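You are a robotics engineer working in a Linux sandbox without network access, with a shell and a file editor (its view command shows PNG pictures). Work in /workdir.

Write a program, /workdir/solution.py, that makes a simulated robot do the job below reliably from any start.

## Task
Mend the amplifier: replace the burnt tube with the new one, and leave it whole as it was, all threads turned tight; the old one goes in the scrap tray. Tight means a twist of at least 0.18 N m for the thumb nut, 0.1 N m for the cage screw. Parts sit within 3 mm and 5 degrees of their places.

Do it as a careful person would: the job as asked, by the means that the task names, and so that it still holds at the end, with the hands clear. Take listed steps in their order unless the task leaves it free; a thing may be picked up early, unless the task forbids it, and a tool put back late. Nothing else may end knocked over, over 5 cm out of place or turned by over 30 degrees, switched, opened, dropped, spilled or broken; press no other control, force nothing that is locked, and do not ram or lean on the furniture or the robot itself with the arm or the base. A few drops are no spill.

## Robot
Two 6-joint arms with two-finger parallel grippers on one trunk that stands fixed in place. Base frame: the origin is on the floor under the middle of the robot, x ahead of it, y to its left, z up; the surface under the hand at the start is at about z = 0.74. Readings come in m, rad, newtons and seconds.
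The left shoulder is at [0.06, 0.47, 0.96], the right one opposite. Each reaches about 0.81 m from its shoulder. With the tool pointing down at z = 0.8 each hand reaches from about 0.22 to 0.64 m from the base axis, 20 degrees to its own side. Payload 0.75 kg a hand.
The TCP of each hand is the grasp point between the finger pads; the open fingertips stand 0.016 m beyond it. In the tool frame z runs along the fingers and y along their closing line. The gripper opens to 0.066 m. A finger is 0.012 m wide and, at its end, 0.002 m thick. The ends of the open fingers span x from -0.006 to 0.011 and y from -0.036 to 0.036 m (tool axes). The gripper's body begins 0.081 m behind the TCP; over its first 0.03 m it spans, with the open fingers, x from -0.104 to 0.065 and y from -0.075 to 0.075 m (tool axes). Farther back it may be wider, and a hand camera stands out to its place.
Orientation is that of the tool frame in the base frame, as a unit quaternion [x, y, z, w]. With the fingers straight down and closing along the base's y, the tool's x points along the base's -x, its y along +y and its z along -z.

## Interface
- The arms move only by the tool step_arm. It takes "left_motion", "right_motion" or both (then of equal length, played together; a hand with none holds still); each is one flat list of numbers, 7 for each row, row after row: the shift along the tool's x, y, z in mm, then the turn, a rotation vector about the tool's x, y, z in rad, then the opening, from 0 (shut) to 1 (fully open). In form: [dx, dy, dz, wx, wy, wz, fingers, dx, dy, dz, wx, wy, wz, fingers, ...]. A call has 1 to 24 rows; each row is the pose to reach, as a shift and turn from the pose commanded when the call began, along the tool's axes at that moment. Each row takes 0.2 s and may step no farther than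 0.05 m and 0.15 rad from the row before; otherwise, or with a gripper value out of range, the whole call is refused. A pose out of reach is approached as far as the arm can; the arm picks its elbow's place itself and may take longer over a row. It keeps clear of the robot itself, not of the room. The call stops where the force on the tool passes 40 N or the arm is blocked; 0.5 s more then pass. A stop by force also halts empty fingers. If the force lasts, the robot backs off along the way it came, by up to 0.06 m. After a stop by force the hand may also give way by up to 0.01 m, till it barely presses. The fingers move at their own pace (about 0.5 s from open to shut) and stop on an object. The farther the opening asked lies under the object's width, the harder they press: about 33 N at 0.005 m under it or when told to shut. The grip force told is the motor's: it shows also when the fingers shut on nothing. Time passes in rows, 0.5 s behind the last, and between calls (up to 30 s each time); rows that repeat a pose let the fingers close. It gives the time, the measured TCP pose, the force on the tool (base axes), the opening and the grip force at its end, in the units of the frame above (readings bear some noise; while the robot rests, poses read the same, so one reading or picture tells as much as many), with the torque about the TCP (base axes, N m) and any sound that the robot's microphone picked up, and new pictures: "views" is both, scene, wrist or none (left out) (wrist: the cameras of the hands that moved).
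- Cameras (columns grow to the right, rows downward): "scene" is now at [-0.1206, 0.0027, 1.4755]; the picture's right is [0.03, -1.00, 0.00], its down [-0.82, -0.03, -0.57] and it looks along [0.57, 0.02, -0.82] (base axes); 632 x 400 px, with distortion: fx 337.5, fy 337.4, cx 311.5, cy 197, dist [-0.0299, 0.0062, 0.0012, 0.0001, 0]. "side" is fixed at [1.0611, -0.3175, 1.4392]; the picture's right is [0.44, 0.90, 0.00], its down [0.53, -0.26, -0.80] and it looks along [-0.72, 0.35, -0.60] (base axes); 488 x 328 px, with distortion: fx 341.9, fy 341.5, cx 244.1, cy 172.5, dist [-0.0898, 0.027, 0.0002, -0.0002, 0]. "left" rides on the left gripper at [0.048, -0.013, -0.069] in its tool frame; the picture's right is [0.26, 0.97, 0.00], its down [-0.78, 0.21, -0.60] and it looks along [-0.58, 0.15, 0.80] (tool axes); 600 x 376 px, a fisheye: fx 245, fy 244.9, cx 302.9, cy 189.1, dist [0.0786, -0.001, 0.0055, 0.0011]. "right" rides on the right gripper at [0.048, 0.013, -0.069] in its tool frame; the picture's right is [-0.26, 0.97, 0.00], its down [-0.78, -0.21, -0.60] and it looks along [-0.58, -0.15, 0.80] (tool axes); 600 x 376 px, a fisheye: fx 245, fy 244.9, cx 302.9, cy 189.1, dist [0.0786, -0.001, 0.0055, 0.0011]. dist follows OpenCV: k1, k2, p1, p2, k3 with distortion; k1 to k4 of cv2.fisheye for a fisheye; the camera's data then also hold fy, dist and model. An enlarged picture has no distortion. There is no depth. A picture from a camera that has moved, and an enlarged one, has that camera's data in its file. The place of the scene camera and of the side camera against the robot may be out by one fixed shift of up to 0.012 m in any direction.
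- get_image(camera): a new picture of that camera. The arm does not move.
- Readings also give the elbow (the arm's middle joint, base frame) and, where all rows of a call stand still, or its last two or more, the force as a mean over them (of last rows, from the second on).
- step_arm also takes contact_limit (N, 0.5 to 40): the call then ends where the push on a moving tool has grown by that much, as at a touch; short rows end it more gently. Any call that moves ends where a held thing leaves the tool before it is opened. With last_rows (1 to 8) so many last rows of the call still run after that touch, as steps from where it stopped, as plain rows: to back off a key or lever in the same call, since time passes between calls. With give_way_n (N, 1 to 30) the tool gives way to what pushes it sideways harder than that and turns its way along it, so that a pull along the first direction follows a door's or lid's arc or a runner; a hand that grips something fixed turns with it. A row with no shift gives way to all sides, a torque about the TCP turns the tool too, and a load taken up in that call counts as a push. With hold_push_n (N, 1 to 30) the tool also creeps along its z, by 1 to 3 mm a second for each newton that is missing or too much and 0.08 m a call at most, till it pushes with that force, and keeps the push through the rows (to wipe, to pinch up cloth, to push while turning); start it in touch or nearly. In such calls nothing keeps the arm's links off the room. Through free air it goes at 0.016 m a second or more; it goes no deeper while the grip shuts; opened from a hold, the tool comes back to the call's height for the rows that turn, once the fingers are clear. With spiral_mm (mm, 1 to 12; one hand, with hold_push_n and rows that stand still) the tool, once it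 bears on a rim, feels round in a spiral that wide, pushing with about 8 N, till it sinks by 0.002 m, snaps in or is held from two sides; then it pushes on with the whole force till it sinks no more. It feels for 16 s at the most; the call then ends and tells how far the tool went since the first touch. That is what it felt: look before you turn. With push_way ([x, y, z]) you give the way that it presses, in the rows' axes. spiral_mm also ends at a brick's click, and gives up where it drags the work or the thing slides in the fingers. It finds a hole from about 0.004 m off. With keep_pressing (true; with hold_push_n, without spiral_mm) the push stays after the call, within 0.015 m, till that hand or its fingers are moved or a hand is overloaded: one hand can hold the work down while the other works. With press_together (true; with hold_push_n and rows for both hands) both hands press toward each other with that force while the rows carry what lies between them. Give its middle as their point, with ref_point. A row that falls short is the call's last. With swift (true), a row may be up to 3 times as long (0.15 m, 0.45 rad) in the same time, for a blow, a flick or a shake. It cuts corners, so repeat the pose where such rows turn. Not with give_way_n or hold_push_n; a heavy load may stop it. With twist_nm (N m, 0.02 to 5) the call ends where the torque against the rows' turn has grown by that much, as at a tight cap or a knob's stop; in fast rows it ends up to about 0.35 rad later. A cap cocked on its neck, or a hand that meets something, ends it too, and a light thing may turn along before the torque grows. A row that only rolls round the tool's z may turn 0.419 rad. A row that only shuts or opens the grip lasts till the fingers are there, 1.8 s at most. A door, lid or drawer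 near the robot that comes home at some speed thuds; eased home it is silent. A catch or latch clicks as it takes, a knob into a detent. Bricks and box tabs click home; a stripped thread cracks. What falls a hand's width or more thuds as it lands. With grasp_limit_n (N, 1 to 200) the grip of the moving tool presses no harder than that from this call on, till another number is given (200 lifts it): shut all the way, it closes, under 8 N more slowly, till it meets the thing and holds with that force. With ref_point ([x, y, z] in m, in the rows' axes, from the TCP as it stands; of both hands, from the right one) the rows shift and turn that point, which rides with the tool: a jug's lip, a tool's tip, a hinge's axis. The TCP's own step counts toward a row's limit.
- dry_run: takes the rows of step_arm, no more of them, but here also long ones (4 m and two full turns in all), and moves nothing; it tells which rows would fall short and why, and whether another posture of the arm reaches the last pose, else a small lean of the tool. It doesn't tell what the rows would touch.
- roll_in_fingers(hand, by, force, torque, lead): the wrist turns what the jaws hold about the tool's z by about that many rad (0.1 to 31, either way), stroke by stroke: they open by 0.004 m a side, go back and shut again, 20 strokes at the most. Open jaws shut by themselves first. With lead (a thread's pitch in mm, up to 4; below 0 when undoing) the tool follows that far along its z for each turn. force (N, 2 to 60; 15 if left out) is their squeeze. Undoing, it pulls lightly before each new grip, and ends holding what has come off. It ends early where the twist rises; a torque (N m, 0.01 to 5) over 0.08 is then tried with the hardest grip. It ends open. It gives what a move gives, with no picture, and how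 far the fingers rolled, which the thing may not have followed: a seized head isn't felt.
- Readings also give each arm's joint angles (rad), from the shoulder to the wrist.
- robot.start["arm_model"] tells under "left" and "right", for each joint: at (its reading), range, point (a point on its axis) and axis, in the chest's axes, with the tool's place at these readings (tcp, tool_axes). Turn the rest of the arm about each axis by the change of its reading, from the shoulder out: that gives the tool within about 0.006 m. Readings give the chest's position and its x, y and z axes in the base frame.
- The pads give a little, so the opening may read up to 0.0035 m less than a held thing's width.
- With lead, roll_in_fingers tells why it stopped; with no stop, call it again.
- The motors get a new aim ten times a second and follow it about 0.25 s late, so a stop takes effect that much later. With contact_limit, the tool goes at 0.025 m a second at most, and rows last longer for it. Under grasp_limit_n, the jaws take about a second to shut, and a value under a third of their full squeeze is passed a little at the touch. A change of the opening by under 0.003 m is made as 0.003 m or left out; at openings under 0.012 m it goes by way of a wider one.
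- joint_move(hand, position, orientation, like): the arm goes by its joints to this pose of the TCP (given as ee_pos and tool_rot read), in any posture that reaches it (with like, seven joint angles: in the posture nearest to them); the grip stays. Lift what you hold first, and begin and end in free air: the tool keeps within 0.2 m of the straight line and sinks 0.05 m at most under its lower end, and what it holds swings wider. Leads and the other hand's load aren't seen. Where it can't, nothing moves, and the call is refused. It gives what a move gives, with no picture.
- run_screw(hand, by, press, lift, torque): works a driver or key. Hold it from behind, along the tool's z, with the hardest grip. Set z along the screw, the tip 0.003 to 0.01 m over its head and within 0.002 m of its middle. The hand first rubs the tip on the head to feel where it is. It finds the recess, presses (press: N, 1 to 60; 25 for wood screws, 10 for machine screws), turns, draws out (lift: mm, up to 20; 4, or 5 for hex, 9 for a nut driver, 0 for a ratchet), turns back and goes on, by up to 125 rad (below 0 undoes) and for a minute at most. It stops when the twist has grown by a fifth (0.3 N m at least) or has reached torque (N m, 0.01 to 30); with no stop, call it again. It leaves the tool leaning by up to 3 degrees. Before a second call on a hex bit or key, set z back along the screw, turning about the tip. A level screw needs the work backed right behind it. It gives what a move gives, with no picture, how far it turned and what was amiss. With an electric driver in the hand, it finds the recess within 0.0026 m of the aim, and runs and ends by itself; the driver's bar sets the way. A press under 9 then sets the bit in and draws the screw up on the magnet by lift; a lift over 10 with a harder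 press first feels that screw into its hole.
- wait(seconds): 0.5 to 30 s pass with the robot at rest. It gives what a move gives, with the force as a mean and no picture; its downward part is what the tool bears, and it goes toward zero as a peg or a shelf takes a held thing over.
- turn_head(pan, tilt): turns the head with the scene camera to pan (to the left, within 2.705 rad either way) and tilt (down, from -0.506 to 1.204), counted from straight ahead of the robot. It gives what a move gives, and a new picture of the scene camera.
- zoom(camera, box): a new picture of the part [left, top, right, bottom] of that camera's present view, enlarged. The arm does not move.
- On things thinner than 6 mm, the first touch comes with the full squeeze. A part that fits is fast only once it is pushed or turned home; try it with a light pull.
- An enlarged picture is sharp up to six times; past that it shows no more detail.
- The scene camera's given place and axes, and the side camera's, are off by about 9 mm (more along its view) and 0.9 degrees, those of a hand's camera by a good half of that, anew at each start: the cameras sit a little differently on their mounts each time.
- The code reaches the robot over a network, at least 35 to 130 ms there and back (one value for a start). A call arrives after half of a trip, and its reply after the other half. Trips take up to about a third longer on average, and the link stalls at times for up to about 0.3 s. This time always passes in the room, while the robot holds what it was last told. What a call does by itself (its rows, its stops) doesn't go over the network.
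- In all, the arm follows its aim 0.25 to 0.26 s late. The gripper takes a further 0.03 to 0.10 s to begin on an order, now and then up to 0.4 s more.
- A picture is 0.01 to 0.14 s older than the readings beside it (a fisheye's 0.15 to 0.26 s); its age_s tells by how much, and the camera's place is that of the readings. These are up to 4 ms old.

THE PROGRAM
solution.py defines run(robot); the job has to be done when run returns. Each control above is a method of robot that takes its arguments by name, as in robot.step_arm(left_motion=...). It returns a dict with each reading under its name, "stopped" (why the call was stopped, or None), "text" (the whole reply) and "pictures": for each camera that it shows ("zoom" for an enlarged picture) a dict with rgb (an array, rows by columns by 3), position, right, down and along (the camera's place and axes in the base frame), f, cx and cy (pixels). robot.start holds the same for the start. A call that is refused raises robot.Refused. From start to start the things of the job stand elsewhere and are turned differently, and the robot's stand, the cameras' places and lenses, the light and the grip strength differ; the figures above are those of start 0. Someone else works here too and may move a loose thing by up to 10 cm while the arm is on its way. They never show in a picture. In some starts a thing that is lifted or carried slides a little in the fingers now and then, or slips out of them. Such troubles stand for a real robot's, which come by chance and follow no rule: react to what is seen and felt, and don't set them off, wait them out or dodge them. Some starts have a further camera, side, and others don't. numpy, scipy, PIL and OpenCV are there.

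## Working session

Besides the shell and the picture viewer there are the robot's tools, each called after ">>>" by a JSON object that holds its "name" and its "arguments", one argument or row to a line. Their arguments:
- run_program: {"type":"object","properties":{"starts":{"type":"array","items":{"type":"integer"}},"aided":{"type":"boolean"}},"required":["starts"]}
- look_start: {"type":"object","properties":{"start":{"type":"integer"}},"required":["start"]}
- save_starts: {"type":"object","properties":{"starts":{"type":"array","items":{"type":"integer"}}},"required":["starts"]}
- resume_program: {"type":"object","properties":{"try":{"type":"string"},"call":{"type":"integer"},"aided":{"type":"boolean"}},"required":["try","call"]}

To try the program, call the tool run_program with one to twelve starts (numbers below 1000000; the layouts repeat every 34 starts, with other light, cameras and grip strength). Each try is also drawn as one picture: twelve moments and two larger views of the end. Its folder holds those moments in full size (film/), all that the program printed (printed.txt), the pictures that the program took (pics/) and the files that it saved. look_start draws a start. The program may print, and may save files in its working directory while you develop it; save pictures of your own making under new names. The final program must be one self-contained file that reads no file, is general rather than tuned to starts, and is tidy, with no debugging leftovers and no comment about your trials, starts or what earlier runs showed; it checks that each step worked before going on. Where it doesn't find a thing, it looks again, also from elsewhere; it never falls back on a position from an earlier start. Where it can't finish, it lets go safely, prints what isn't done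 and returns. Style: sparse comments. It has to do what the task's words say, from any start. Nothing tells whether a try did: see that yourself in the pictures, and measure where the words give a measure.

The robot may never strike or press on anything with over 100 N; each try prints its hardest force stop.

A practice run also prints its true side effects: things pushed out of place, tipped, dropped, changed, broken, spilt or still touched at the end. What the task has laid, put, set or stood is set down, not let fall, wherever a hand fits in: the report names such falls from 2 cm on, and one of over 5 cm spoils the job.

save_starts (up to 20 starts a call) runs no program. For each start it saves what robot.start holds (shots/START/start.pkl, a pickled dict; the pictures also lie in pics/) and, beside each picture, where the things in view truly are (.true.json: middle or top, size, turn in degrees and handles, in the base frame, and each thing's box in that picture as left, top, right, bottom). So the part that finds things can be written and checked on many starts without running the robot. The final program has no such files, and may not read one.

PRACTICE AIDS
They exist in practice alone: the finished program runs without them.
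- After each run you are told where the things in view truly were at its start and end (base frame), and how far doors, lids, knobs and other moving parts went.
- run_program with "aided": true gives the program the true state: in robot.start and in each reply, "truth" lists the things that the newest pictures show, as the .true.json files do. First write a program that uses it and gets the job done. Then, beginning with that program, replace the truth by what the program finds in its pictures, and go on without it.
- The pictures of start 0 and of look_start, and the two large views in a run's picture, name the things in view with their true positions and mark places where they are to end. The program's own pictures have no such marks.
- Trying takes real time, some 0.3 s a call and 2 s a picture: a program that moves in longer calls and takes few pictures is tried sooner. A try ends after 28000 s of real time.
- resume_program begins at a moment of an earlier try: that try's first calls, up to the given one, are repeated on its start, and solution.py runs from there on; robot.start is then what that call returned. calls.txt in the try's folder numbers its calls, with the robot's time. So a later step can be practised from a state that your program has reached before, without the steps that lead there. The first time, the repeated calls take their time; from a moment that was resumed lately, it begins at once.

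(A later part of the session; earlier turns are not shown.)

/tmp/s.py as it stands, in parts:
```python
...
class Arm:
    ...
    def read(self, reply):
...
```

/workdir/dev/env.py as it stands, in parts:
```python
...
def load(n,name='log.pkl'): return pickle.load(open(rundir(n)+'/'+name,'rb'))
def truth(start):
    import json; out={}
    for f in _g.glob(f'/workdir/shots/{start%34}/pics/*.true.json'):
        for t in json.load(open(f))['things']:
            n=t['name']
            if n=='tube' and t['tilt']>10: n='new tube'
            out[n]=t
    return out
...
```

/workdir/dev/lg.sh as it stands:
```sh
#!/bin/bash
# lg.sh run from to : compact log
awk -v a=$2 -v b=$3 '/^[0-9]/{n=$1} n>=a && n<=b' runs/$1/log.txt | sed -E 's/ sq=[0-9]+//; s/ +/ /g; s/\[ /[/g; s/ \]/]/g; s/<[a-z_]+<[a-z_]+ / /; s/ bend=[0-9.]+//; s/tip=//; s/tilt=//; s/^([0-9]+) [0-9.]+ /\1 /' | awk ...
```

```bash
cd /workdir && sed -n 731,819p runs/065_start218/log.txt | sed -E 's/ sq=[0-9]+//; s/ +/ /g; s/\[ /[/g; s/ \]/]/g; s/<[a-z_]+<[a-z_]+ / /; s/tip=//; s/tilt=//' | cut -c1-190
```

```text
# ===== cageon
461 860.5 l set_grip n=1 [456.1 88. 923.8] [0.1 -0.] q6=2.096 bend=0.61 w=66.1 F=[7.8 -6.9 6.] 
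462 864.9 l go n=19 [610.5 453.8 981.7] [4.3 -0.1] q6=2.096 bend=0.54 w=66.1 F=[-15.3 -0.9 -3.6] 
463 864.9 get_image look 
464 866.9 l roll n=7 [610.7 453.7 975.7] [4.2 -0.2] q6=-0.000 bend=0.55 w=66.1 F=[15.6 0.5 6.5] 
465 866.9 get_image look 
466 868.9 l roll n=7 [610.4 453.4 979.1] [4.2 -0.2] q6=-2.099 bend=0.54 w=66.1 F=[-12.5 -0.4 -2.9] 
467 868.9 get_image look 
# fit139 cage_shape v=3 at [604. 452.3 864.] moved [-6. 0.4 0.] [0. 0. -0.2] merit 0.44
# fit140 cage_shape v=3 at [500.6 530.4 864.] moved [0.6 -2.6 0.] [0. 0. -0.2] merit 0.13
468 870.2 l set_grip n=1 [610.7 453. 979.] [4.3 -0.3] q6=-2.101 bend=0.54 w=30.1 F=[5.9 -0.3 3.7] 
469 875.0 l go n=21 [613.9 451. 917.7] [34.6 0.2] q6=-0.019 bend=1.50 w=30.1 F=[1.8 0.6 5.3] 
470 876.7 l place n=6 [612.7 451.7 903.5] [34.6 0.2] q6=-0.017 bend=1.53 w=30.1 F=[2.4 -0.7 5.5] 
# miss [1.3 0.7 -2.3] bias [0.8 0.3 -2.1]
471 878.7 l place n=7 [614.3 453.1 900.5] [34.6 0.3] q6=-0.019 bend=1.53 w=30.1 F=[-5.5 -0.2 2.1] 
# miss [-0.4 -0.8 0.8] bias [0.7 -0.1 -1.7]
472 880.5 l lower n=6 [615.6 453.9 875.5] [35.3 0.4] q6=0.019 bend=1.56 w=30.1 F=[1.9 0.6 5.7] 
473 882.4 l place n=7 [615. 452.9 875.6] [35.1 0.4] q6=0.013 bend=1.56 w=30.1 F=[2.5 0.7 5.5] 
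# miss [-1. -0.5 -0.4] bias [0.1 -0.3 -1.9]
474 883.4 l set_grip n=1 [614.9 452.7 875.3] [35.2 0.3] q6=0.006 bend=1.56 w=13.7 F=[0.2 -2.2 6.2] 
475 886.1 l go n=11 [616. 452. 1069.7] [34.9 0.4] q6=-0.063 bend=1.15 w=13.7 F=[2.7 -1.2 -12.6] 
476 891.5 l go n=24 [455.9 71.5 1078.1] [0.3 -35.4] q6=-1.137 bend=0.82 w=13.7 F=[-17.5 11.8 -12.6] 
477 892.7 l go n=3 [450.2 54.3 1079.] [0.2 -35.5] q6=-1.098 bend=0.78 w=13.7 F=[-18.1 12.9 -13.] 
478 892.7 zoom zoom 
# fit141 cage_frame_shape v=1 at [451. 41.6 1066.6] moved [-0.1 -5.3 -7.3] [0.5 0. -0.] merit 0.62
# fit142 cage_front_shape v=1 at [451. 41.8 1066.4] moved [-0. 0.2 -0.2] [-0.2 -0. 0.] merit 0.62
# fit143 cage_front_shape v=1 at [451. 41.8 1066.3] moved [-0. -0. -0.] [-0. 0.2 -0.1] merit 0.62
479 896.0 l go n=13 [452.7 59.8 975.9] [0.7 -35.9] q6=-1.320 bend=1.13 w=13.7 F=[-6.1 3.8 -2.8] 
480 896.0 zoom zoom 
# fit144 cage_frame_shape v=1 at [452.4 47.5 963.9] moved [0. -0.2 0.7] [0.5 0. -0.] merit 0.62
# fit145 cage_front_shape v=1 at [452.4 48.1 963.9] moved [-0. 0.5 -0.] [-0.3 -0. 0.] merit 0.61
# fit146 cage_front_shape v=1 at [452.4 48.1 963.8] moved [-0. 0.1 -0.1] [-0.2 0. -0.3] merit 0.62
481 898.0 l place n=6 [455.2 57.5 961.2] [0.8 -35.8] q6=-1.340 bend=1.15 w=13.7 F=[0.9 -1.1 3.] 
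# miss [1.2 2.4 -6.7] bias [0.8 2.2 -6.]
482 899.8 l place n=6 [456.5 60.2 954.8] [0.7 -35.6] q6=-1.356 bend=1.16 w=13.7 F=[1.7 -1.1 2.4] 
# miss [-0.1 -0.3 -0.3] bias [0.8 2.1 -6.1]
483 899.8 zoom zoom 
# fit147 cage_frame_shape v=1 at [456. 48.4 943.5] moved [0. -0.4 0.8] [0. 0. -0.] merit 0.59
# fit148 cage_front_shape v=1 at [456. 48.4 943.5] moved [0. 0. 0.] [0. 0. 0.] merit 0.62
# fit149 cage_front_shape v=1 at [456. 48.5 943.5] moved [0. 0.1 0.1] [-0.1 -0.1 0.] merit 0.62
484 902.3 l lower n=9 [461.5 59.4 942.8] [1.6 -36.7] q6=-1.405 bend=1.19 w=13.9 F=[9.4 -4.4 12.3] 
# TROUBLE the cage does not go down on its pins Trouble ['cage_on:370']
485 903.9 l go n=5 [461.7 58. 978.5] [1.1 -36.9] q6=-1.321 bend=1.11 w=13.7 F=[2.8 -1.6 -14.] 
486 905.7 l go n=6 [460.3 57.3 1084.7] [1. -37.4] q6=-1.114 bend=0.78 w=13.7 F=[-19.7 13.2 -14.8] 
487 907.1 l go n=4 [452. 57.2 1078.6] [0.2 -35.4] q6=-1.097 bend=0.78 w=13.7 F=[22.3 -14.6 3.6] 
488 907.1 zoom zoom 
# fit150 cage_frame_shape v=1 at [452.8 45.7 1065.9] moved [-0. 0.8 -1.5] [1.8 0. -0.] merit 0.59
# fit151 cage_front_shape v=1 at [452.8 45.4 1065.5] moved [-0. -0.3 -0.4] [0. 0. -0.] merit 0.60
# fit152 cage_front_shape v=1 at [452.8 45.4 1065.6] moved [0. 0. 0.1] [-0. 0.6 0.1] merit 0.65
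489 910.5 l go n=13 [452.5 58.8 978.4] [1.1 -37.2] q6=-1.354 bend=1.16 w=13.7 F=[2.8 0.4 1.6] 
490 910.5 zoom zoom 
# fit153 cage_frame_shape v=1 at [452.5 47.3 966.1] moved [0. 0.5 0.9] [0.3 0. -0.] merit 0.61
# fit154 cage_front_shape v=1 at [452.5 47.3 966.1] moved [0. 0. 0.] [0. 0. 0.] merit 0.62
# fit155 cage_front_shape v=1 at [452.5 47.3 966.2] moved [0. 0. 0.1] [-0.2 0. -0.1] merit 0.63
491 912.4 l place n=6 [456. 58.6 959.9] [1.4 -37.2] q6=-1.390 bend=1.18 w=13.7 F=[1.7 -1.7 1.5] 
# miss [0.2 1.1 -5.2] bias [0.1 0.7 -4.7]
492 914.4 l place n=7 [456.8 58.6 954.6] [1.3 -37.3] q6=-1.408 bend=1.19 w=13.7 F=[2. -0.8 1.8] 
# miss [-0.6 1.2 0.] bias [-0.1 1.4 -4.7]
493 916.4 l place n=7 [453.5 61.2 949.9] [0.8 -37.2] q6=-1.417 bend=1.21 w=13.7 F=[-7. 4.8 -4.6] 
# miss [3. -1.5 4.8] bias [2.5 0.3 -0.4]
494 918.3 l place n=7 [458.2 59.5 958.6] [1.2 -37.1] q6=-1.395 bend=1.18 w=13.7 F=[1.9 -2.6 1.6] 
# miss [-2. 0.2 -4.] bias [0.8 0.4 -3.9]
495 920.3 l place n=7 [457.3 58.8 956.4] [1.2 -37.3] q6=-1.403 bend=1.19 w=13.7 F=[1.9 -0.9 1.4] 
# miss [-1. 1. -1.7] bias [0.1 1. -5.3]
496 922.3 l place n=7 [457.1 59.6 953.5] [1.3 -37.2] q6=-1.407 bend=1.19 w=13.7 F=[-0.5 -0.6 -0.8] 
# miss [-0.8 0.1 1.2] bias [-0.2 1. -4.6]
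497 922.3 zoom zoom 
# fit156 cage_frame_shape v=1 at [456.7 48.2 941.7] moved [0. -0.1 0.6] [0.1 0. -0.] merit 0.58
# fit157 cage_front_shape v=1 at [456.7 48.1 942.] moved [0. -0.1 0.3] [-0.1 -0. 0.] merit 0.60
# fit158 cage_front_shape v=1 at [456.7 48.1 942.] moved [0. 0. 0.] [0. 0. 0.] merit 0.60
498 924.4 l place n=7 [455.2 59.6 952.5] [1.2 -37.1] q6=-1.407 bend=1.20 w=13.7 F=[2.7 -2.3 1.] 
# miss [1.1 0.2 1.3] bias [0.4 1.1 -3.6]
499 926.4 l place n=7 [456.3 59.4 955.4] [1.2 -37.3] q6=-1.412 bend=1.19 w=13.7 F=[2.3 -0.4 2.5] 
# miss [-0.1 0.5 -1.6] bias [0.3 1.3 -4.8]
500 926.4 zoom zoom 
# fit159 cage_frame_shape v=1 at [456.1 48. 943.8] moved [-0. 0.1 -0.1] [0.2 0. -0.] merit 0.60
# fit160 cage_front_shape v=1 at [456.1 47.8 943.9] moved [0. -0.1 0.1] [-0.1 -0. 0.] merit 0.60
# fit161 cage_front_shape v=1 at [456.1 47.9 943.8] moved [-0. 0.1 -0.1] [-0. -0.1 0.] merit 0.60
501 928.6 l place n=7 [456.1 59.5 955.1] [0.9 -37.1] q6=-1.407 bend=1.19 w=13.7 F=[1.1 -1.9 1.4] 
# miss [0.2 0.4 -1.1] bias [0.4 1.5 -5.5]
502 928.6 zoom zoom 
# fit162 cage_frame_shape v=1 at [455.7 47.8 943.6] moved [0. -0.2 0.1] [0.2 0. -0.] merit 0.60
# fit163 cage_front_shape v=1 at [455.7 47.9 943.7] moved [0. 0.1 0.1] [-0.1 -0. 0.] merit 0.62
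# fit164 cage_front_shape v=1 at [455.7 48. 943.6] moved [-0. 0.1 -0.2] [-0. -0. 0.] merit 0.62
503 931.1 l lower n=9 [457.1 59.6 935.8] [0.8 -37.6] q6=-1.458 bend=1.22 w=13.7 F=[5.4 -0.2 9.8] 
504 932.1 l set_grip n=1 [458.1 59.4 935.6] [1.1 -37.7] q6=-1.459 bend=1.22 w=33.7 F=[0.5 -1.1 4.1] 
505 933.4 l go n=4 [459. 60.6 971.7] [1.3 -37.6] q6=-1.381 bend=1.16 w=33.7 F=[0.6 0.1 -8.7] 
506 934.5 wait 
# ===== d0
```

```bash
cd /workdir && ls runs/065_start218/ runs/065_start218/pics | head -40; cat mont.py; cat runs/065_start218/printed.txt | tail -3; ls runs/065_start218/pics | sed -n '/^4[789]\|^5[0-2]/p'
```

```text
runs/065_start218/:
calls.txt
ck_169.4_u0.pkl
ck_279.2_u1.pkl
ck_319.3_cageoff.pkl
ck_437.4_nutoff.pkl
ck_474.8_baroff.pkl
ck_486.1_which.pkl
ck_545.4_scrap.pkl
ck_643.1_new.pkl
ck_692.6_baron.pkl
ck_72.6_cal.pkl
ck_742.3_nuton.pkl
ck_75.5_amp.pkl
ck_859.5_nuttight.pkl
ck_934.5_cageon.pkl
f
film
film.png
fits.pkl
log.txt
pics
printed.txt
shots.pkl
solution.py

runs/065_start218/pics:
000_left.json
000_left.png
000_right.json
000_right.png
000_scene.json
000_scene.png
000_side.json
000_side.png
005_left.json
005_left.png
006_right.json
006_right.png
008_left.json
import sys, cv2, numpy as np
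def mont(files, out, cols=2, scale=1.0, gamma=1.0):
    ims=[cv2.imread(f) if isinstance(f,str) else f for f in files]
    if scale!=1: ims=[cv2.resize(i,None,fx=scale,fy=scale,interpolation=cv2.INTER_AREA if scale<1 else cv2.INTER_CUBIC) for i in ims]
    if gamma!=1: ims=[(255*(i/255.)**gamma).astype(np.uint8) for i in ims]
    h=max(i.shape[0] for i in ims); w=max(i.shape[1] for i in ims)
    cols=min(cols,len(ims)); rows=(len(ims)+cols-1)//cols
    M=np.zeros((rows*h,cols*w,3),np.uint8)
    for k,i in enumerate(ims):
        if i.ndim==2: i=cv2.cvtColor(i,cv2.COLOR_GRAY2BGR)
        i=i.copy()
        if isinstance(files[k],str): cv2.putText(i,files[k].split('/')[-1][:-4],(5,15),0,0.5,(0,255,0),1)
        M[k//cols*h:k//cols*h+i.shape[0],k%cols*w:k%cols*w+i.shape[1]]=i
    cv2.imwrite(out,M)
if __name__=='__main__':
    mont(sys.argv[5:],sys.argv[1],int(sys.argv[2]),float(sys.argv[3]),float(sys.argv[4]))
   at call 607 ('Trouble', ['do_screw:115', 'thread_of:103'])
GAVE UP at d0
['cageon@506'] t=1058 n=609 real=1006 cpu=35
505_zoom.json
505_zoom.png
507_zoom.json
507_zoom.png
509_zoom.json
509_zoom.png
513_left.json
513_left.png
516_left.json
516_left.png
518_left.json
518_left.png
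529_zoom.json
529_zoom.png
```

```bash
cd /workdir && ls runs/065_start218/pics | tail -60 | grep png | tr '\n' ' '; grep -n "zoom" runs/065_start218/calls.txt | tail -22 | head -10; ls runs/065_start218/f | tail -5; ls runs/065_start218/s | tail
```

```text
431_zoom.png 505_zoom.png 507_zoom.png 509_zoom.png 513_left.png 516_left.png 518_left.png 529_zoom.png 531_zoom.png 534_zoom.png 539_zoom.png 541_zoom.png 549_zoom.png 552_zoom.png 554_zoom.png 562_zoom.png 564_zoom.png 566_zoom.png 624_zoom.png 626_zoom.png 628_zoom.png 635_zoom.png 637_zoom.png 639_zoom.png 646_zoom.png 648_zoom.png 650_zoom.png 657_zoom.png 659_zoom.png 661_zoom.png 480:480 896.1 s zoom
483:483 899.8 s zoom
488:488 907.2 s zoom
490:490 910.5 s zoom
497:497 922.3 s zoom
500:500 926.5 s zoom
502:502 928.6 s zoom
510:510 940.3 s zoom
512:512 942.4 s zoom
514:514 944.6 s zoom
190_0.jpg
191_0.jpg
192_0.jpg
193_0.jpg
194_0.jpgls: cannot access 'runs/065_start218/s': No such file or directory
```

```bash
cd /workdir && rm -f v/a.png; P=runs/065_start218/pics; python -c "
import cv2; print(cv2.imread('$P/534_zoom.png').shape)"; python mont.py v/a.png 2 1 0.7 $P/529_zoom.png $P/534_zoom.png $P/539_zoom.png $P/554_zoom.png
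```

```text
(396, 632, 3)
```

View /workdir/v/a.png

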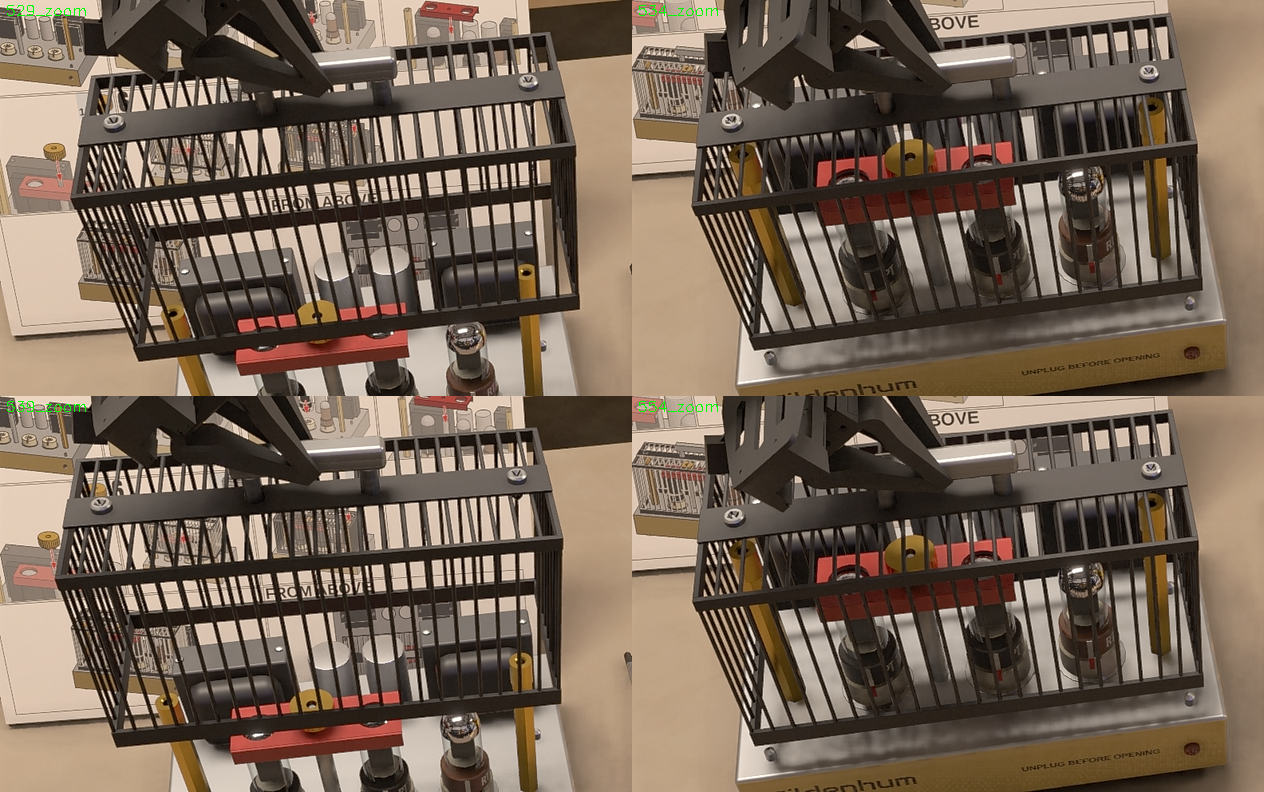

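```bash
cd /workdir && rm -f v/a.png; P=runs/065_start218/pics; python mont.py v/a.png 3 0.7 0.7 $P/562_zoom.png $P/564_zoom.png $P/566_zoom.png $P/624_zoom.png $P/626_zoom.png $P/628_zoom.png; dev/lg.sh 065_start218 506 562 | head -70
```

```text
506 wait 
# ===== d0
507 r go n=1 [300.3 -380.3 1042.6] [-0.1 -0.1] q6=-0.141 w=66.1 F=[-0.2 0.1 7.3] 
508 l set_grip n=1 [459.5 60.5 973.3] [1.5 -37.7] q6=-1.380 w=39.8 F=[8.1 -4.3 -4.1] 
509 l go n=16 [455.7 174.6 950.4] [-0. -0.2] q6=-2.103 w=39.8 F=[-1.6 1.8 2.2] 
510 zoom zoom 
511 l roll n=7 [454.7 175.1 947.9] [-0.3 0.3] q6=-0.005 w=39.8 F=[-16.1 11.9 -5.] 
512 zoom zoom 
513 l roll n=7 [454.9 175.1 947.6] [-0.4 0.4] q6=2.098 w=39.8 F=[-12.5 8.6 -2.6] 
514 zoom zoom 
# fit165 screw_shape v=1 at [457. 172.7 924.2] moved [0.4 -1.1 0.] [0. 0. 0.] merit 0.26
# fit166 screw_shape v=1 at [459.3 175.7 924.2] moved [2.8 1.8 0.] [0. 0. 0.] merit 0.21
# fit167 screw_shape v=1 at [456.5 174. 924.2] moved [-0.1 0.2 0.] [0. 0. 0.] merit 0.24
# fit168 screw_shape v=1 at [457.7 173.4 926.4] moved [0.1 -0.8 0.] [0. 0. 0.] merit 0.27
# fit169 screw_shape v=1 at [458.5 175.2 926.4] moved [1. 1. 0.] [0. 0. 0.] merit 0.20
# fit170 screw_shape v=1 at [456.8 173.6 926.4] moved [-0.7 -0.6 0.] [0. 0. 0.] merit 0.23
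515 l set_grip n=1 [455.3 174.7 947.8] [-0.2 0.4] q6=2.099 w=18.7 F=[-1.8 0.6 3.5] 
516 l place n=6 [458. 174.2 937.1] [0.6 -0.6] q6=2.097 w=18.7 F=[2.2 -2.2 6.8]  miss [-0.4 0.8 -2.1] bias [-0.1 0.4 -1.9]
517 l place n=7 [457. 174.9 934.2] [0.2 -0.4] q6=2.098 w=18.7 F=[2.6 -2.5 6.5]  miss [0.6 0.1 0.8] bias [0.1 0.4 -1.5]
518 l lower n=8 [457.6 175.3 926.6] [0.6 -0.6] q6=2.091 w=19.6 F=[4.2 -2.7 22.8] 
519 l place n=8 [457.4 175.2 930.2] [-0.1 -0.1] q6=2.898 w=18.7 F=[1.3 -0.2 6.2]  miss [-0.4 -0.5 -0.6] bias [-0.1 0.3 -1.8]
520 l set_grip n=1 [457.2 175.1 929.1] [-0.2 -0.1] q6=2.897 w=0.0 F=[2.6 -2.7 4.8] 
521 l set_grip n=1 [456.9 175.5 927.5] [-0.4 0.1] q6=2.897 w=19.1 F=[-11.2 7.3 -1.6] 
522 l place n=7 [457. 174.3 928.9] [-0.1 -0.2] q6=2.899 w=19.1 F=[1.9 -1.9 5.4]  miss [0. 0.5 0.7] bias [-0.1 0.5 -1.4]
523 l set_grip n=1 [457.1 174.7 928.5] [-0.1 -0.1] q6=2.899 w=0.0 F=[-2.6 1.5 3.3] 
524 l set_grip n=1 [457.2 175. 927.8] [-0.2 0.] q6=2.900 w=19.1 F=[-3.2 1.4 3.7] 
525 l place n=7 [456.7 174.5 929.8] [0.1 -0.3] q6=2.900 w=19.1 F=[2.2 -2.2 6.2]  miss [0.3 0.3 -0.2] bias [0. 0.6 -1.5]
526 l set_grip n=1 [456.8 174.7 929.2] [0.1 -0.2] q6=2.900 w=0.0 F=[-0.8 -0.1 3.5] 
527 l set_grip n=1 [457. 175.1 928.8] [0.1 -0.1] q6=2.899 w=19.1 F=[-1.4 2.1 3.1] 
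528 l place n=7 [457.1 175.7 928.] [0.1 0.1] q6=2.899 w=19.1 F=[3. -2. 5.7]  miss [-0.1 -0.9 1.6] bias [-0. 0.1 -0.2]
529 l set_grip n=1 [456.7 175.3 927.7] [0. -0.] q6=2.896 w=0.0 F=[3.4 -2.7 5.1] 
530 l set_grip n=1 [457.1 176. 927.4] [-0. -0.1] q6=2.893 w=19.1 F=[-1.5 0.5 3.7] 
531 l place n=7 [456.8 174.8 929.5] [-0.1 -0.2] q6=2.897 w=19.1 F=[-1.5 0.4 4.4]  miss [0.2 0. 0.1] bias [0.1 0.1 -0.2]
532 l set_grip n=1 [456.8 175.1 929.1] [-0.1 -0.1] q6=2.897 w=0.0 F=[-2.5 2. 2.] 
533 l set_grip n=1 [457. 175.6 929.2] [-0. -0.] q6=2.897 w=19.1 F=[-5.4 3.7 1.7] 
534 l place n=7 [457. 174.8 931.9] [-0. -0.2] q6=2.899 w=19.1 F=[1.9 -1.3 6.]  miss [-0. 0. -2.3] bias [0.1 0.1 -2.2]
535 l set_grip n=1 [457.1 175.1 931.5] [0. -0.] q6=2.899 w=0.0 F=[-1.6 1.4 2.8] 
536 l set_grip n=1 [456.8 174.9 930.4] [-0.1 -0.2] q6=2.897 w=19.1 F=[2.4 -2.3 5.2] 
537 l place n=7 [458.2 175.6 929.1] [0.3 -0.2] q6=2.897 w=19.1 F=[1.4 -1.7 6.]  miss [-1.2 -0.9 0.5] bias [-0.7 -0.3 -2.]
538 l set_grip n=1 [457.2 176.3 925.9] [-0.2 0.2] q6=2.898 w=0.0 F=[-10. 6.8 -1.1] 
539 l set_grip n=1 [457.2 176.3 925.8] [-0.3 0.] q6=2.896 w=19.1 F=[-9.5 4.9 -0.5] 
540 l place n=7 [455.2 174.7 929.3] [0.1 -0.2] q6=2.897 w=19.1 F=[1.2 -2.9 5.8]  miss [1.8 0.1 0.3] bias [0.7 -0.3 -1.9]
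541 l place n=7 [458.1 175.1 928.5] [-0. -0.2] q6=2.897 w=19.1 F=[1.5 -2.4 6.1]  miss [-1.1 -0.3 1.1] bias [0.1 -0.4 -1.2]
542 l set_grip n=1 [458.2 175.4 927.8] [0. -0.1] q6=2.897 w=0.0 F=[1.3 -0.5 4.1] 
543 l set_grip n=1 [458.3 175.6 927.3] [-0. -0.1] q6=2.897 w=19.1 F=[-3.9 2.8 1.6] 
544 l place n=7 [456.8 175. 929.1] [-0.1 -0.1] q6=2.898 w=19.1 F=[1.7 -1. 6.1]  miss [0.2 -0.2 0.5] bias [0.1 -0.5 -1.]
545 l set_grip n=1 [457. 175.2 928.6] [-0. -0.] q6=2.898 w=0.0 F=[-2. 2.9 2.6] 
546 l set_grip n=1 [456.6 175. 927.4] [-0.2 -0.1] q6=2.897 w=19.1 F=[1.9 -2.4 5.4] 
547 l place n=7 [457.7 173.9 930.1] [0.2 -0.2] q6=2.900 w=19.1 F=[1.9 -1.7 5.6]  miss [-0.7 0.8 -0.5] bias [-0.2 -0. -1.2]
548 l set_grip n=1 [456.4 175. 926.4] [-0.4 0.3] q6=2.899 w=0.0 F=[-15.6 10.8 -4.7] 
549 l set_grip n=1 [456.7 174.8 926.4] [-0.4 0.3] q6=2.898 w=19.1 F=[-2.5 1.4 3.2] 
550 l place n=7 [456.8 174.7 929.2] [0. 0.] q6=2.898 w=19.1 F=[1.1 -1.3 5.8]  miss [0.2 0.1 0.4] bias [-0.1 0. -1.]
551 l set_grip n=1 [456.4 174.2 927.6] [-0.1 -0.1] q6=2.901 w=0.0 F=[3.8 -2.4 6.1] 
552 l set_grip n=1 [456.2 175.1 926.6] [-0.2 -0.1] q6=2.897 w=19.1 F=[2. -0.7 4.1] 
553 l place n=7 [456.3 174.8 926.9] [-0. 0.] q6=2.899 w=19.1 F=[3.2 -4. 4.9]  miss [0.7 0. 2.7] bias [0.2 0. 1.4]
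554 l set_grip n=1 [456.3 175.2 926.6] [-0.2 -0.] q6=2.895 w=0.0 F=[1.4 -1. 4.1] 
555 l set_grip n=1 [456.1 175. 926.3] [-0.2 -0.1] q6=2.895 w=19.1 F=[0.3 -1.2 3.4] 
556 l place n=7 [456.8 174.5 933.2] [0. 0.1] q6=2.898 w=19.1 F=[1.6 -2.7 5.3]  miss [0.2 0.3 -3.6] bias [0.3 0.2 -1.8]
557 l place n=7 [457.2 174.7 930.1] [-0. 0.] q6=2.898 w=19.1 F=[2.3 -2.1 6.6]  miss [-0.2 0.1 -0.5] bias [0.2 0.2 -2.]
558 l set_grip n=1 [456.6 174.5 928.4] [-0.1 -0.1] q6=2.901 w=0.0 F=[3.2 -2.2 5.] 
559 l set_grip n=1 [457.2 175.3 928.3] [-0.2 -0.1] q6=2.897 w=19.1 F=[3. -3.2 6.1] 
560 l place n=7 [456.8 174.7 928.1] [0. -0.] q6=2.897 w=19.1 F=[2.5 -1.9 5.5]  miss [0.2 0.1 1.5] bias [0.3 0.2 -0.9]
561 l set_grip n=1 [456.7 175. 926.6] [-0.1 -0.1] q6=2.900 w=0.0 F=[4.9 -3.9 4.4] 
# TROUBLE the fingers do not get hold of a threaded part Trouble ['do_screw:116', 'do_up:97', 'turn:66', 'take:61']
562 l set_grip n=1 [456.4 174.7 926.4] [-0.2 -0.1] q6=2.899 w=30.1 F=[-0.4 -0.3 2.9] 
```

View /workdir/v/a.png

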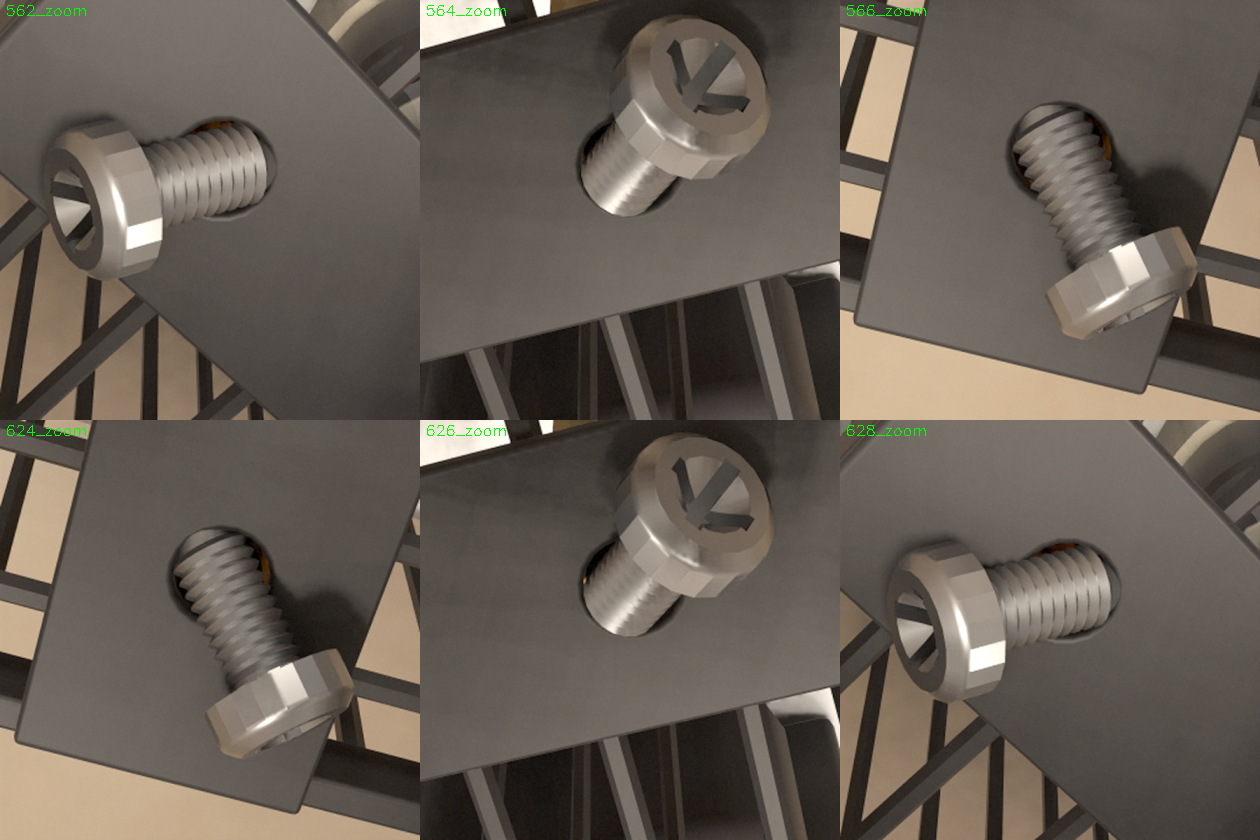

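```bash
cd /workdir && python - <<'E'
import json,glob
f=glob.glob('shots/14/pics/*scene.true.json')[0]
for t in json.load(open(f))['things']: print(t)
E
for s in 299 263; do grep wait runs/065_start$s/calls.txt | tail -4; done; grep -n -A30 "===== cageoff" runs/065_start218/log.txt | sed -E 's/ sq=[0-9]+//; s/ +/ /g; s/\[ /[/g; s/ \]/]/g; s/<[a-z_]+<[a-z_]+ / /; s/tip=//; s/tilt=//' | cut -c1-190
```

```text
{'name': 'tube retainer bar', 'centre': [0.459, 0.084, 0.879], 'size': [0.106, 0.038, 0.012], 'yaw': -90.0, 'tilt': 0, 'foot_top_z': [0.873, 0.885], 'box': [296, 222, 340, 240]}
{'name': 'tube cage', 'centre': [0.459, 0.06, 0.873], 'size': [0.252, 0.102, 0.154], 'yaw': -90.0, 'tilt': 0, 'foot_top_z': [0.796, 0.95], 'box': [272, 202, 383, 274]}
{'name': 'rectifier tube', 'centre': [0.459, -0.006, 0.838], 'size': [0.033, 0.033, 0.078], 'yaw': -90.0, 'tilt': 0, 'foot_top_z': [0.799, 0.877], 'box': [346, 233, 360, 256]}
{'name': 'tube', 'centre': [0.459, 0.048, 0.842], 'size': [0.033, 0.033, 0.086], 'yaw': -90.0, 'tilt': 0, 'foot_top_z': [0.799, 0.885], 'box': [327, 228, 339, 255]}
{'name': 'tube', 'centre': [0.388, -0.091, 0.755], 'size': [0.033, 0.033, 0.086], 'yaw': 53.0, 'tilt': 94, 'foot_top_z': [0.729, 0.781], 'box': [370, 281, 397, 304]}
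{'name': 'thumb nut', 'centre': [0.459, 0.084, 0.893], 'size': [0.026, 0.026, 0.016], 'yaw': -90.0, 'tilt': 0, 'foot_top_z': [0.885, 0.901], 'box': [313, 222, 324, 232]}
{'name': 'cage screw', 'centre': [0.459, 0.168, 0.916], 'size': [0.011, 0.011, 0.016], 'yaw': -90.0, 'tilt': 0, 'foot_top_z': [0.908, 0.924]}
{'name': 'cage screw', 'centre': [0.459, -0.048, 0.916], 'size': [0.011, 0.011, 0.016], 'yaw': -90.0, 'tilt': 0, 'foot_top_z': [0.908, 0.924]}
{'name': 'burnt tube', 'centre': [0.459, 0.12, 0.842], 'size': [0.033, 0.033, 0.086], 'yaw': -90.0, 'tilt': 0, 'foot_top_z': [0.799, 0.885], 'box': [298, 226, 311, 251]}
{'name': 'scrap', 'top': [0.575, -0.272, 0.744], 'size': [0.104, 0.134], 'yaw': -108.0}
{'name': 'tube power amplifier', 'centre': [0.495, 0.06, 0.829], 'size': [0.28, 0.19, 0.178], 'yaw': -90.0, 'tilt': 0, 'foot_top_z': [0.74, 0.918], 'box': [271, 205, 381, 288]}
{'name': 'cross screwdriver', 'centre': [0.529, -0.148, 0.755], 'size': [0.204, 0.034, 0.031], 'yaw': 0.0, 'tilt': 0, 'foot_top_z': [0.74, 0.771], 'handles': [[0.473, -0.148, 0.755]], 'box': [398, 227, 412, 283]}
{'name': 'scrap tray', 'centre': [0.575, -0.272, 0.756], 'size': [0.11, 0.14, 0.032], 'yaw': -108.0, 'tilt': 0, 'foot_top_z': [0.74, 0.772], 'box': [421, 219, 469, 269]}
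{'name': 'leaflet', 'centre': [0.714, 0.128, 0.873], 'size': [0.42, 0.193, 0.265], 'yaw': -93.0, 'tilt': 0, 'foot_top_z': [0.74, 1.005], 'box': [247, 121, 390, 220]}
517 942.1 s wait
540 981.4 s wait
611 1113.1 s wait
653 1183.4 s wait
339 612.6 s wait
386 692.3 s wait
418 747.4 s wait
483 870.4 s wait
203:# ===== cageoff
204-143 284.7 r go n=24 [331.5 -315. 1036.] [1.8 1.] q6=-0.553 bend=1.60 w=19.4 F=[12. 6.8 2.8] 
205-144 286.2 r go n=5 [301. -378.5 1043.2] [0.2 0.] q6=-0.144 bend=1.72 w=19.4 F=[11.4 4.5 4.6] 
206-145 286.2 zoom zoom 
207-# fit14 cage_frame_shape v=1 at [456.2 49.1 918.2] moved [-0.4 -16.8 0.] [0. 0. 0.2] merit 0.57
208-# fit15 cage_front_shape v=1 at [456.2 48.7 918.6] moved [0. -0.4 0.3] [0.2 0. 0.] merit 0.63
209-# fit16 cage_front_shape v=1 at [455.7 48.5 924.4] moved [-0.5 -0.2 5.8] [0.1 0.7 0.1] merit 0.66
210-146 287.5 l set_grip n=1 [296.4 381.6 1045.4] [0.3 -0.2] q6=-0.265 bend=1.74 w=37.4 F=[-5.6 0.3 -4.9] 
211-147 290.7 l go n=13 [455.4 54.3 970.9] [0.8 -35.6] q6=-1.315 bend=1.11 w=37.4 F=[1.9 -0.6 5.6] 
212-148 292.7 l place n=6 [455.9 56.6 954.9] [0.1 -35.3] q6=-1.342 bend=1.13 w=37.4 F=[-1.3 0.9 3.8] 
213-# miss [0.7 -0.7 0.5] bias [0.3 -0.3 0.2]
214-149 294.4 l lower n=6 [456.5 56.4 930.9] [0. -35.1] q6=-1.380 bend=1.17 w=37.4 F=[1.7 -0.4 6.3] 
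215-150 295.4 l set_grip n=1 [456.6 56.5 930.2] [0.1 -35.2] q6=-1.382 bend=1.17 w=13.7 F=[6.4 -2.8 8.5] 
216-151 297.2 l go n=6 [456.4 56.2 943.8] [-0.3 -35.2] q6=-1.344 bend=1.14 w=13.7 F=[1.9 -2. -13.5] 
217-152 300.1 l go n=12 [450.6 55.1 1075.4] [0. -35.6] q6=-1.103 bend=0.80 w=13.7 F=[-15. 10.5 -13.7] 
218-153 300.1 dry_run allowed every row is in reach
219-154 303.6 l go n=13 [544.8 285.8 1078.7] [0.4 -36.1] q6=-1.520 bend=0.75 w=13.7 F=[-22.9 1. -14.7] 
220-155 309.1 l go n=24 [618.8 448.1 932.6] [35.5 -0.] q6=-0.023 bend=1.48 w=13.7 F=[2. -0.3 1.9] 
221-156 309.8 l go n=1 [618. 449. 915.1] [35.4 0.1] q6=-0.014 bend=1.51 w=13.7 F=[1.1 -0.2 1.2] 
222-157 311.6 l place n=6 [619. 449.1 897.4] [35.6 -0.] q6=-0.013 bend=1.53 w=13.7 F=[1.9 -1.6 2.1] 
223-# miss [-0.7 0.8 -3.4] bias [-0.3 0.4 -3.]
224-158 313.6 l place n=7 [619.1 449.9 894.1] [35.7 -0.] q6=-0.008 bend=1.53 w=13.7 F=[-0.5 0.3 1.5] 
225-# miss [-1.2 0.3 -0.] bias [-1.1 0.5 -3.]
226-159 315.9 l lower n=9 [619.2 452. 873.3] [35.7 0.2] q6=0.021 bend=1.55 w=13.7 F=[-1.5 1.1 2.] 
227-160 316.9 l set_grip n=1 [619.6 451.8 873.6] [35.9 0.2] q6=0.009 bend=1.55 w=29.5 F=[-0.8 -1.9 2.4] 
228-161 318.2 l go n=4 [619.3 452.1 910.7] [35.2 0.2] q6=-0.024 bend=1.50 w=29.5 F=[0.8 -0.3 -8.8] 
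229-162 319.3 wait 
230-# ===== nutoff
231-163 320.1 l set_grip n=1 [618.9 452.9 912.1] [34.8 0.5] q6=-0.019 bend=1.49 w=44.6 F=[-0.5 0.9 -8.3] 
232-164 325.5 l go n=24 [462.5 106.9 981.9] [1.5 -1.3] q6=-2.002 bend=0.53 w=44.6 F=[-20.2 17.6 -7.8] 
233-165 327.2 l go n=6 [455.6 90.4 917.1] [-0.4 0.3] q6=-2.100 bend=0.63 w=44.6 F=[23. -22.1 3.4] 
```

```bash
cd /workdir && for s in 299 263; do echo == $s; awk '/===== cageon/{p=1} /===== d0/{p=0} p' runs/065_start$s/log.txt | grep -v "cage_front_shape\|get_image\|zoom zoom" | sed -E 's/ sq=[0-9]+//; s/ +/ /g; s/\[ /[/g; s/ \]/]/g; s/<[a-z_]+<[a-z_]+ / /; s/tip=//; s/tilt=//; s/^([0-9]+) [0-9.]+ /\1 /' | cut -c1-150 | sed -n '8,34p'; done
```

```text
== 299
619 l set_grip n=1 [478. 435.3 978.7] [-0.2 -0.] q6=-2.096 bend=1.31 w=29.8 F=[-4.2 -0.9 -0.4] 
620 l go n=21 [480.7 432.9 913.7] [17.9 -0.6] q6=0.065 bend=1.76 w=29.8 F=[1.5 -1. 7.1] 
621 l place n=6 [480.4 434.9 897.] [17.8 -0.5] q6=0.072 bend=1.78 w=29.8 F=[-2.8 -0.1 3.2] 
# miss [-0.2 -0.6 1.6] bias [-0.1 -0.3 1.2]
622 l lower n=6 [480.7 434.5 873.4] [17.8 -0.5] q6=0.077 bend=1.82 w=29.8 F=[2. 0.7 6.5] 
623 l set_grip n=1 [480.8 434.6 873.] [17.8 -0.5] q6=0.075 bend=1.82 w=13.6 F=[1.9 -0.7 8.7] 
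624 l go n=12 [482.3 434.1 1067.6] [17.5 -0.5] q6=0.055 bend=1.34 w=13.6 F=[0.2 -0.5 -13.] 
625 l go n=24 [351.8 47.8 1077.1] [-0.6 -18.1] q6=-0.719 bend=0.78 w=13.8 F=[-14.2 17. -14.8] 
626 l go n=1 [351.7 47.6 1077.] [-0.6 -18.1] q6=-0.719 bend=0.78 w=13.7 F=[-8.5 10.9 -9.8] 
# fit230 cage_frame_shape v=1 at [363.5 52.5 1070.3] moved [0. -2.6 -7.2] [-1.1 -0. 0.] merit 0.61
628 l go n=13 [353.7 44.6 975.6] [-0.3 -17.7] q6=-0.799 bend=1.12 w=13.7 F=[1.9 -1.3 1.3] 
# fit233 cage_frame_shape v=1 at [365.2 51.9 962.8] moved [-0. -0.1 -6.] [0.5 0. -0.] merit 0.66
630 l place n=6 [357.3 45. 965.2] [-0.3 -17.9] q6=-0.817 bend=1.14 w=13.7 F=[0.8 -2.2 1.6] 
# miss [1.1 2. -4.5] bias [0.7 1.7 -4.1]
631 l place n=6 [358.2 47.4 961.] [-0.3 -17.7] q6=-0.819 bend=1.15 w=13.7 F=[1.3 -2.3 2.1] 
# miss [0.2 -0.6 -0.2] bias [0.7 1.5 -4.2]
# fit236 cage_frame_shape v=1 at [369.5 54.7 948.6] moved [0. -0.3 0.4] [0.2 0. -0.] merit 0.67
633 l lower n=9 [361. 50.8 946.9] [-0.1 -17.9] q6=-0.833 bend=1.20 w=13.7 F=[2.1 2.9 18.4] 
# TROUBLE the cage does not go down on its pins Trouble ['cage_on:370']
634 l go n=5 [360.5 49.3 982.] [-0.5 -17.8] q6=-0.803 bend=1.10 w=13.7 F=[2.2 -0.9 -13.3] 
635 l go n=6 [358.8 49.2 1088.8] [-0.5 -18.2] q6=-0.727 bend=0.69 w=13.7 F=[-15.6 17.7 -16.8] 
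636 l go n=4 [353.6 46.3 1089.6] [-0.4 -17.7] q6=-0.719 bend=0.68 w=13.7 F=[-3.4 5.3 -7.7] 
# fit239 cage_frame_shape v=1 at [365.8 49.8 1084.9] moved [0.1 -3.7 7.6] [3.8 0.1 -0.] merit 0.55
638 l go n=14 [354.6 46. 974.4] [0.3 -21.2] q6=-0.855 bend=1.20 w=13.7 F=[1.8 -1. 3.1] 
# fit242 cage_frame_shape v=1 at [366.4 50.8 970.1] moved [0. -0.9 1.] [0.7 0. -0.] merit 0.64
640 l place n=6 [357.7 48. 956.] [0.4 -21.3] q6=-0.874 bend=1.25 w=13.7 F=[0.6 -1.3 1.6] 
# miss [0.6 1. -3.9] bias [0.3 0.6 -3.5]
== 263
491 l set_grip n=1 [477.5 496.1 979.9] [-0.1 0.] q6=-2.097 bend=1.31 w=30.1 F=[1.4 -0.8 4.3] 
492 l go n=20 [480.6 496.6 912.9] [16.9 0.1] q6=-0.123 bend=1.74 w=30.1 F=[3.2 1.1 6.4] 
493 l place n=6 [481. 495.2 898.5] [16.6 -0.1] q6=-0.123 bend=1.75 w=30.1 F=[1.5 -0.5 7.4] 
# miss [-0.3 -0. 0.] bias [-0.1 -0. 0.]
494 l lower n=6 [480.4 495.9 872.1] [16.8 0.1] q6=-0.122 bend=1.80 w=30.1 F=[3.6 -0.1 6.7] 
495 l set_grip n=1 [480.6 495.9 871.9] [16.9 0.1] q6=-0.122 bend=1.80 w=13.6 F=[3.9 0.9 8.4] 
496 l go n=11 [481.7 496.1 1065.3] [16.4 -0.1] q6=-0.105 bend=1.33 w=13.6 F=[-0.1 0.3 -13.] 
497 l go n=23 [403. 101.9 1073.5] [0.3 -17.] q6=-0.857 bend=0.80 w=13.6 F=[-18.2 17.1 -17.1] 
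# fit152 cage_frame_shape v=1 at [404.5 106.2 1078.7] moved [0. 1. 2.9] [-1.1 -0. 0.] merit 0.64
499 l go n=13 [404.7 100.8 961.7] [0.5 -16.4] q6=-0.934 bend=1.17 w=13.6 F=[3. -2.6 3.] 
# fit155 cage_frame_shape v=1 at [405.1 103.6 966.8] moved [0. -1.4 -0.1] [0.1 0. -0.] merit 0.64
501 l place n=6 [408.3 101.1 944.3] [0.5 -16.] q6=-0.946 bend=1.19 w=13.6 F=[3.2 -3.9 2.4] 
# miss [-0.1 1.1 -2.9] bias [-0. 0.6 -2.6]
502 l place n=7 [408.5 101.6 942.9] [0.7 -16.1] q6=-0.948 bend=1.20 w=13.6 F=[2.9 -3.2 2.8] 
# miss [-0.3 0.6 -1.4] bias [-0.2 0.9 -3.6]
# fit158 cage_frame_shape v=1 at [408.8 104.3 947.9] moved [0. -0.5 -0.2] [0.3 0. -0.] merit 0.59
504 l place n=7 [408.4 102.2 941.7] [0.5 -16.2] q6=-0.951 bend=1.20 w=13.6 F=[2.7 -2. 3.3] 
# miss [-0.1 0.3 0.1] bias [-0.2 1. -3.6]
# fit161 cage_frame_shape v=1 at [408.6 105. 947.2] moved [0. -0.1 0.6] [0. 0. -0.] merit 0.57
506 l lower n=9 [409.1 102.7 927.1] [0.6 -16.6] q6=-0.965 bend=1.24 w=13.6 F=[3.5 -0.4 13.8] 
# TROUBLE the cage does not go down on its pins Trouble ['cage_on:370']
507 l go n=5 [407.3 103.4 949.1] [-0.6 -15.1] q6=-0.939 bend=1.16 w=13.9 F=[-5.2 5. -14.8] 
508 l go n=6 [405.5 103. 1070.4] [-0.6 -15.5] q6=-0.852 bend=0.75 w=13.6 F=[-19.3 17. -17.9] 
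509 l go n=4 [403.4 101. 1064.2] [-0.4 -15.4] q6=-0.853 bend=0.79 w=13.6 F=[21.3 -18.1 5.9] 
# fit164 cage_frame_shape v=1 at [404.5 103.1 1056.6] moved [-0.2 -1. -13.1] [-0.3 0. 0.] merit 0.65
511 l go n=14 [404.4 102.9 974.3] [0.4 -15.9] q6=-0.925 bend=1.13 w=13.6 F=[3.2 -2.7 3.3] 
# fit167 cage_frame_shape v=1 at [404.9 103.7 966.5] moved [0. -1.1 -0.1] [0.5 0. -0.] merit 0.65
```

```bash
cd /workdir && cat > /tmp/t.py <<'E'
exec(open('/workdir/dev/env.py').read())
for n in range(34):
    T=truth(n); c=T['tube cage']; s=T['scrap tray']; l=T.get('leaflet',{})
    print(n,c['centre'][:2],c['yaw'],'tray',s['centre'][:2],'leaf',l.get('centre'),l.get('yaw'),[ (k,v.get('centre'),v.get('size')) for k,v in T.items() if k not in ('tube cage','scrap tray','leaflet','tube','new tube','burnt tube','thumb nut','cage screw','tube retainer bar','rectifier tube','scrap','tube power amplifier','cross screwdriver')])
E
python /tmp/t.py | cut -c1-200; for d in runs/059_* runs/065_*; do awk '/===== cageon/{p=1} /===== d0/{p=0} p' $d/log.txt | grep -v "^#\|zoom" | grep -B1 "lower<cage_on" | head -2 | sed -E 's/ sq=[0-9]+//; s/ +/ /g; s/\[ /[/g; s/ \]/]/g; s/<[a-z_]+<[a-z_]+ / /; s/tip=//; s/tilt=//; s/^([0-9]+) [0-9.]+ /\1 /; s/ bend=[0-9.]+//; s/n=[0-9]+ //; s/w=[0-9.]+ //' | tr '\n' '|' | sed "s#^#${d:5} #"; echo; done
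```

```text
0 [0.409, 0.11] -90.0 tray [0.47, -0.274] leaf None None []
1 [0.359, -0.04] -90.0 tray [0.442, -0.354] leaf [0.673, 0.041, 0.873] -99.0 []

059_start106 543 l place [349.4 151.7 944.1] [0.1 -0.4] q6=0.059 F=[1.1 -3.4 1.2] |545 l lower [349.8 152.1 926.6] [0.2 -0.4] q6=0.063 F=[4.5 -5.6 14.9] |
059_start113 536 l place [410.3 -50.3 950.1] [0. -42.9] q6=-1.197 F=[2.9 -2.5 1.8] |538 l lower [410.9 -51.4 933.7] [0. -43.3] q6=-1.258 F=[3.1 -0.9 7.5] |
059_start117 506 l place [455.4 102. 944.7] [-0.2 -27.8] q6=-1.133 F=[-4.5 2.9 -1.9] |508 l lower [455.9 101.7 930.6] [-0.4 -28.3] q6=-1.167 F=[10.2 -3.5 11.3] |
059_start123 627 l place [361.2 52.3 944.2] [0.2 -17.2] q6=-0.740 F=[1. -3.3 2.9] |629 l lower [362.1 51.4 927.4] [0.3 -17.5] q6=-0.757 F=[5.6 -4.4 13.9] |
059_start141 501 l place [363.8 56.5 946.1] [0.5 -15.9] q6=-0.766 F=[0.5 -3.8 2.9] stops so far: 1, the hardest at 50 N|503 l lower [364.8 55.8 926.1] [0.2 -16.5] q6=-0.787 F=[6.3 -7.7 11.5] stops so far: 1, the hardest at 50 N|
059_start147 522 l place [409.4 -48.7 949.5] [0.2 -42.3] q6=-1.172 F=[2.5 -3.6 1.1] stops so far: 2, the hardest at 40 N|524 l lower [410.3 -50.4 933.] [0.4 -42.7] q6=-1.232 F=[4.3 -3.1 5.1] stops so far: 2, the hardest at 40 N|
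059_start68 503 l place [407.5 105.3 945.] [0.2 -15.4] q6=-0.900 F=[0.7 -2.5 1.6] |505 l lower [408.4 105.3 927.3] [0.1 -15.5] q6=-0.914 F=[2. -3.5 8.] |
065_start103 522 l place [359.7 -51.4 949.4] [0.2 -37.6] q6=-0.988 F=[2.1 -3. 2.3] stops so far: 2, the hardest at 40 N|524 l lower [360.1 -51.6 931.6] [0.4 -37.9] q6=-1.039 F=[0.7 -0.8 5.6] stops so far: 2, the hardest at 40 N|

065_start200 614 l place [352.6 52.5 945.8] [-0.3 -15.5] q6=-0.761 F=[3.9 -5.2 1.7] |616 l lower [352.8 52.6 930.2] [-0.4 -15.6] q6=-0.774 F=[1.9 -4.1 6.4] |

065_start218 482 l place [456.5 60.2 954.8] [0.7 -35.6] q6=-1.356 F=[1.7 -1.1 2.4] |484 l lower [461.5 59.4 942.8] [1.6 -36.7] q6=-1.405 F=[9.4 -4.4 12.3] |


065_start263 504 l place [408.4 102.2 941.7] [0.5 -16.2] q6=-0.951 F=[2.7 -2. 3.3] |506 l lower [409.1 102.7 927.1] [0.6 -16.6] q6=-0.965 F=[3.5 -0.4 13.8] |
065_start287 486 l place [456. 103.6 948.9] [-0.3 -28.] q6=-1.144 F=[-1.7 0.8 0.5] |488 l lower [457. 103. 930.5] [-0.3 -28.3] q6=-1.178 F=[2.7 0.6 8.6] |
065_start299 631 l place [358.2 47.4 961.] [-0.3 -17.7] q6=-0.819 F=[1.3 -2.3 2.1] |633 l lower [361. 50.8 946.9] [-0.1 -17.9] q6=-0.833 F=[2.1 2.9 18.4] |Traceback (most recent call last):
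  File "/tmp/t.py", line 3, in <module>
    T=truth(n); c=T['tube cage']; s=T['scrap tray']; l=T.get('leaflet',{})
                                    ~^^^^^^^^^^^^^^
KeyError: 'scrap tray'
```

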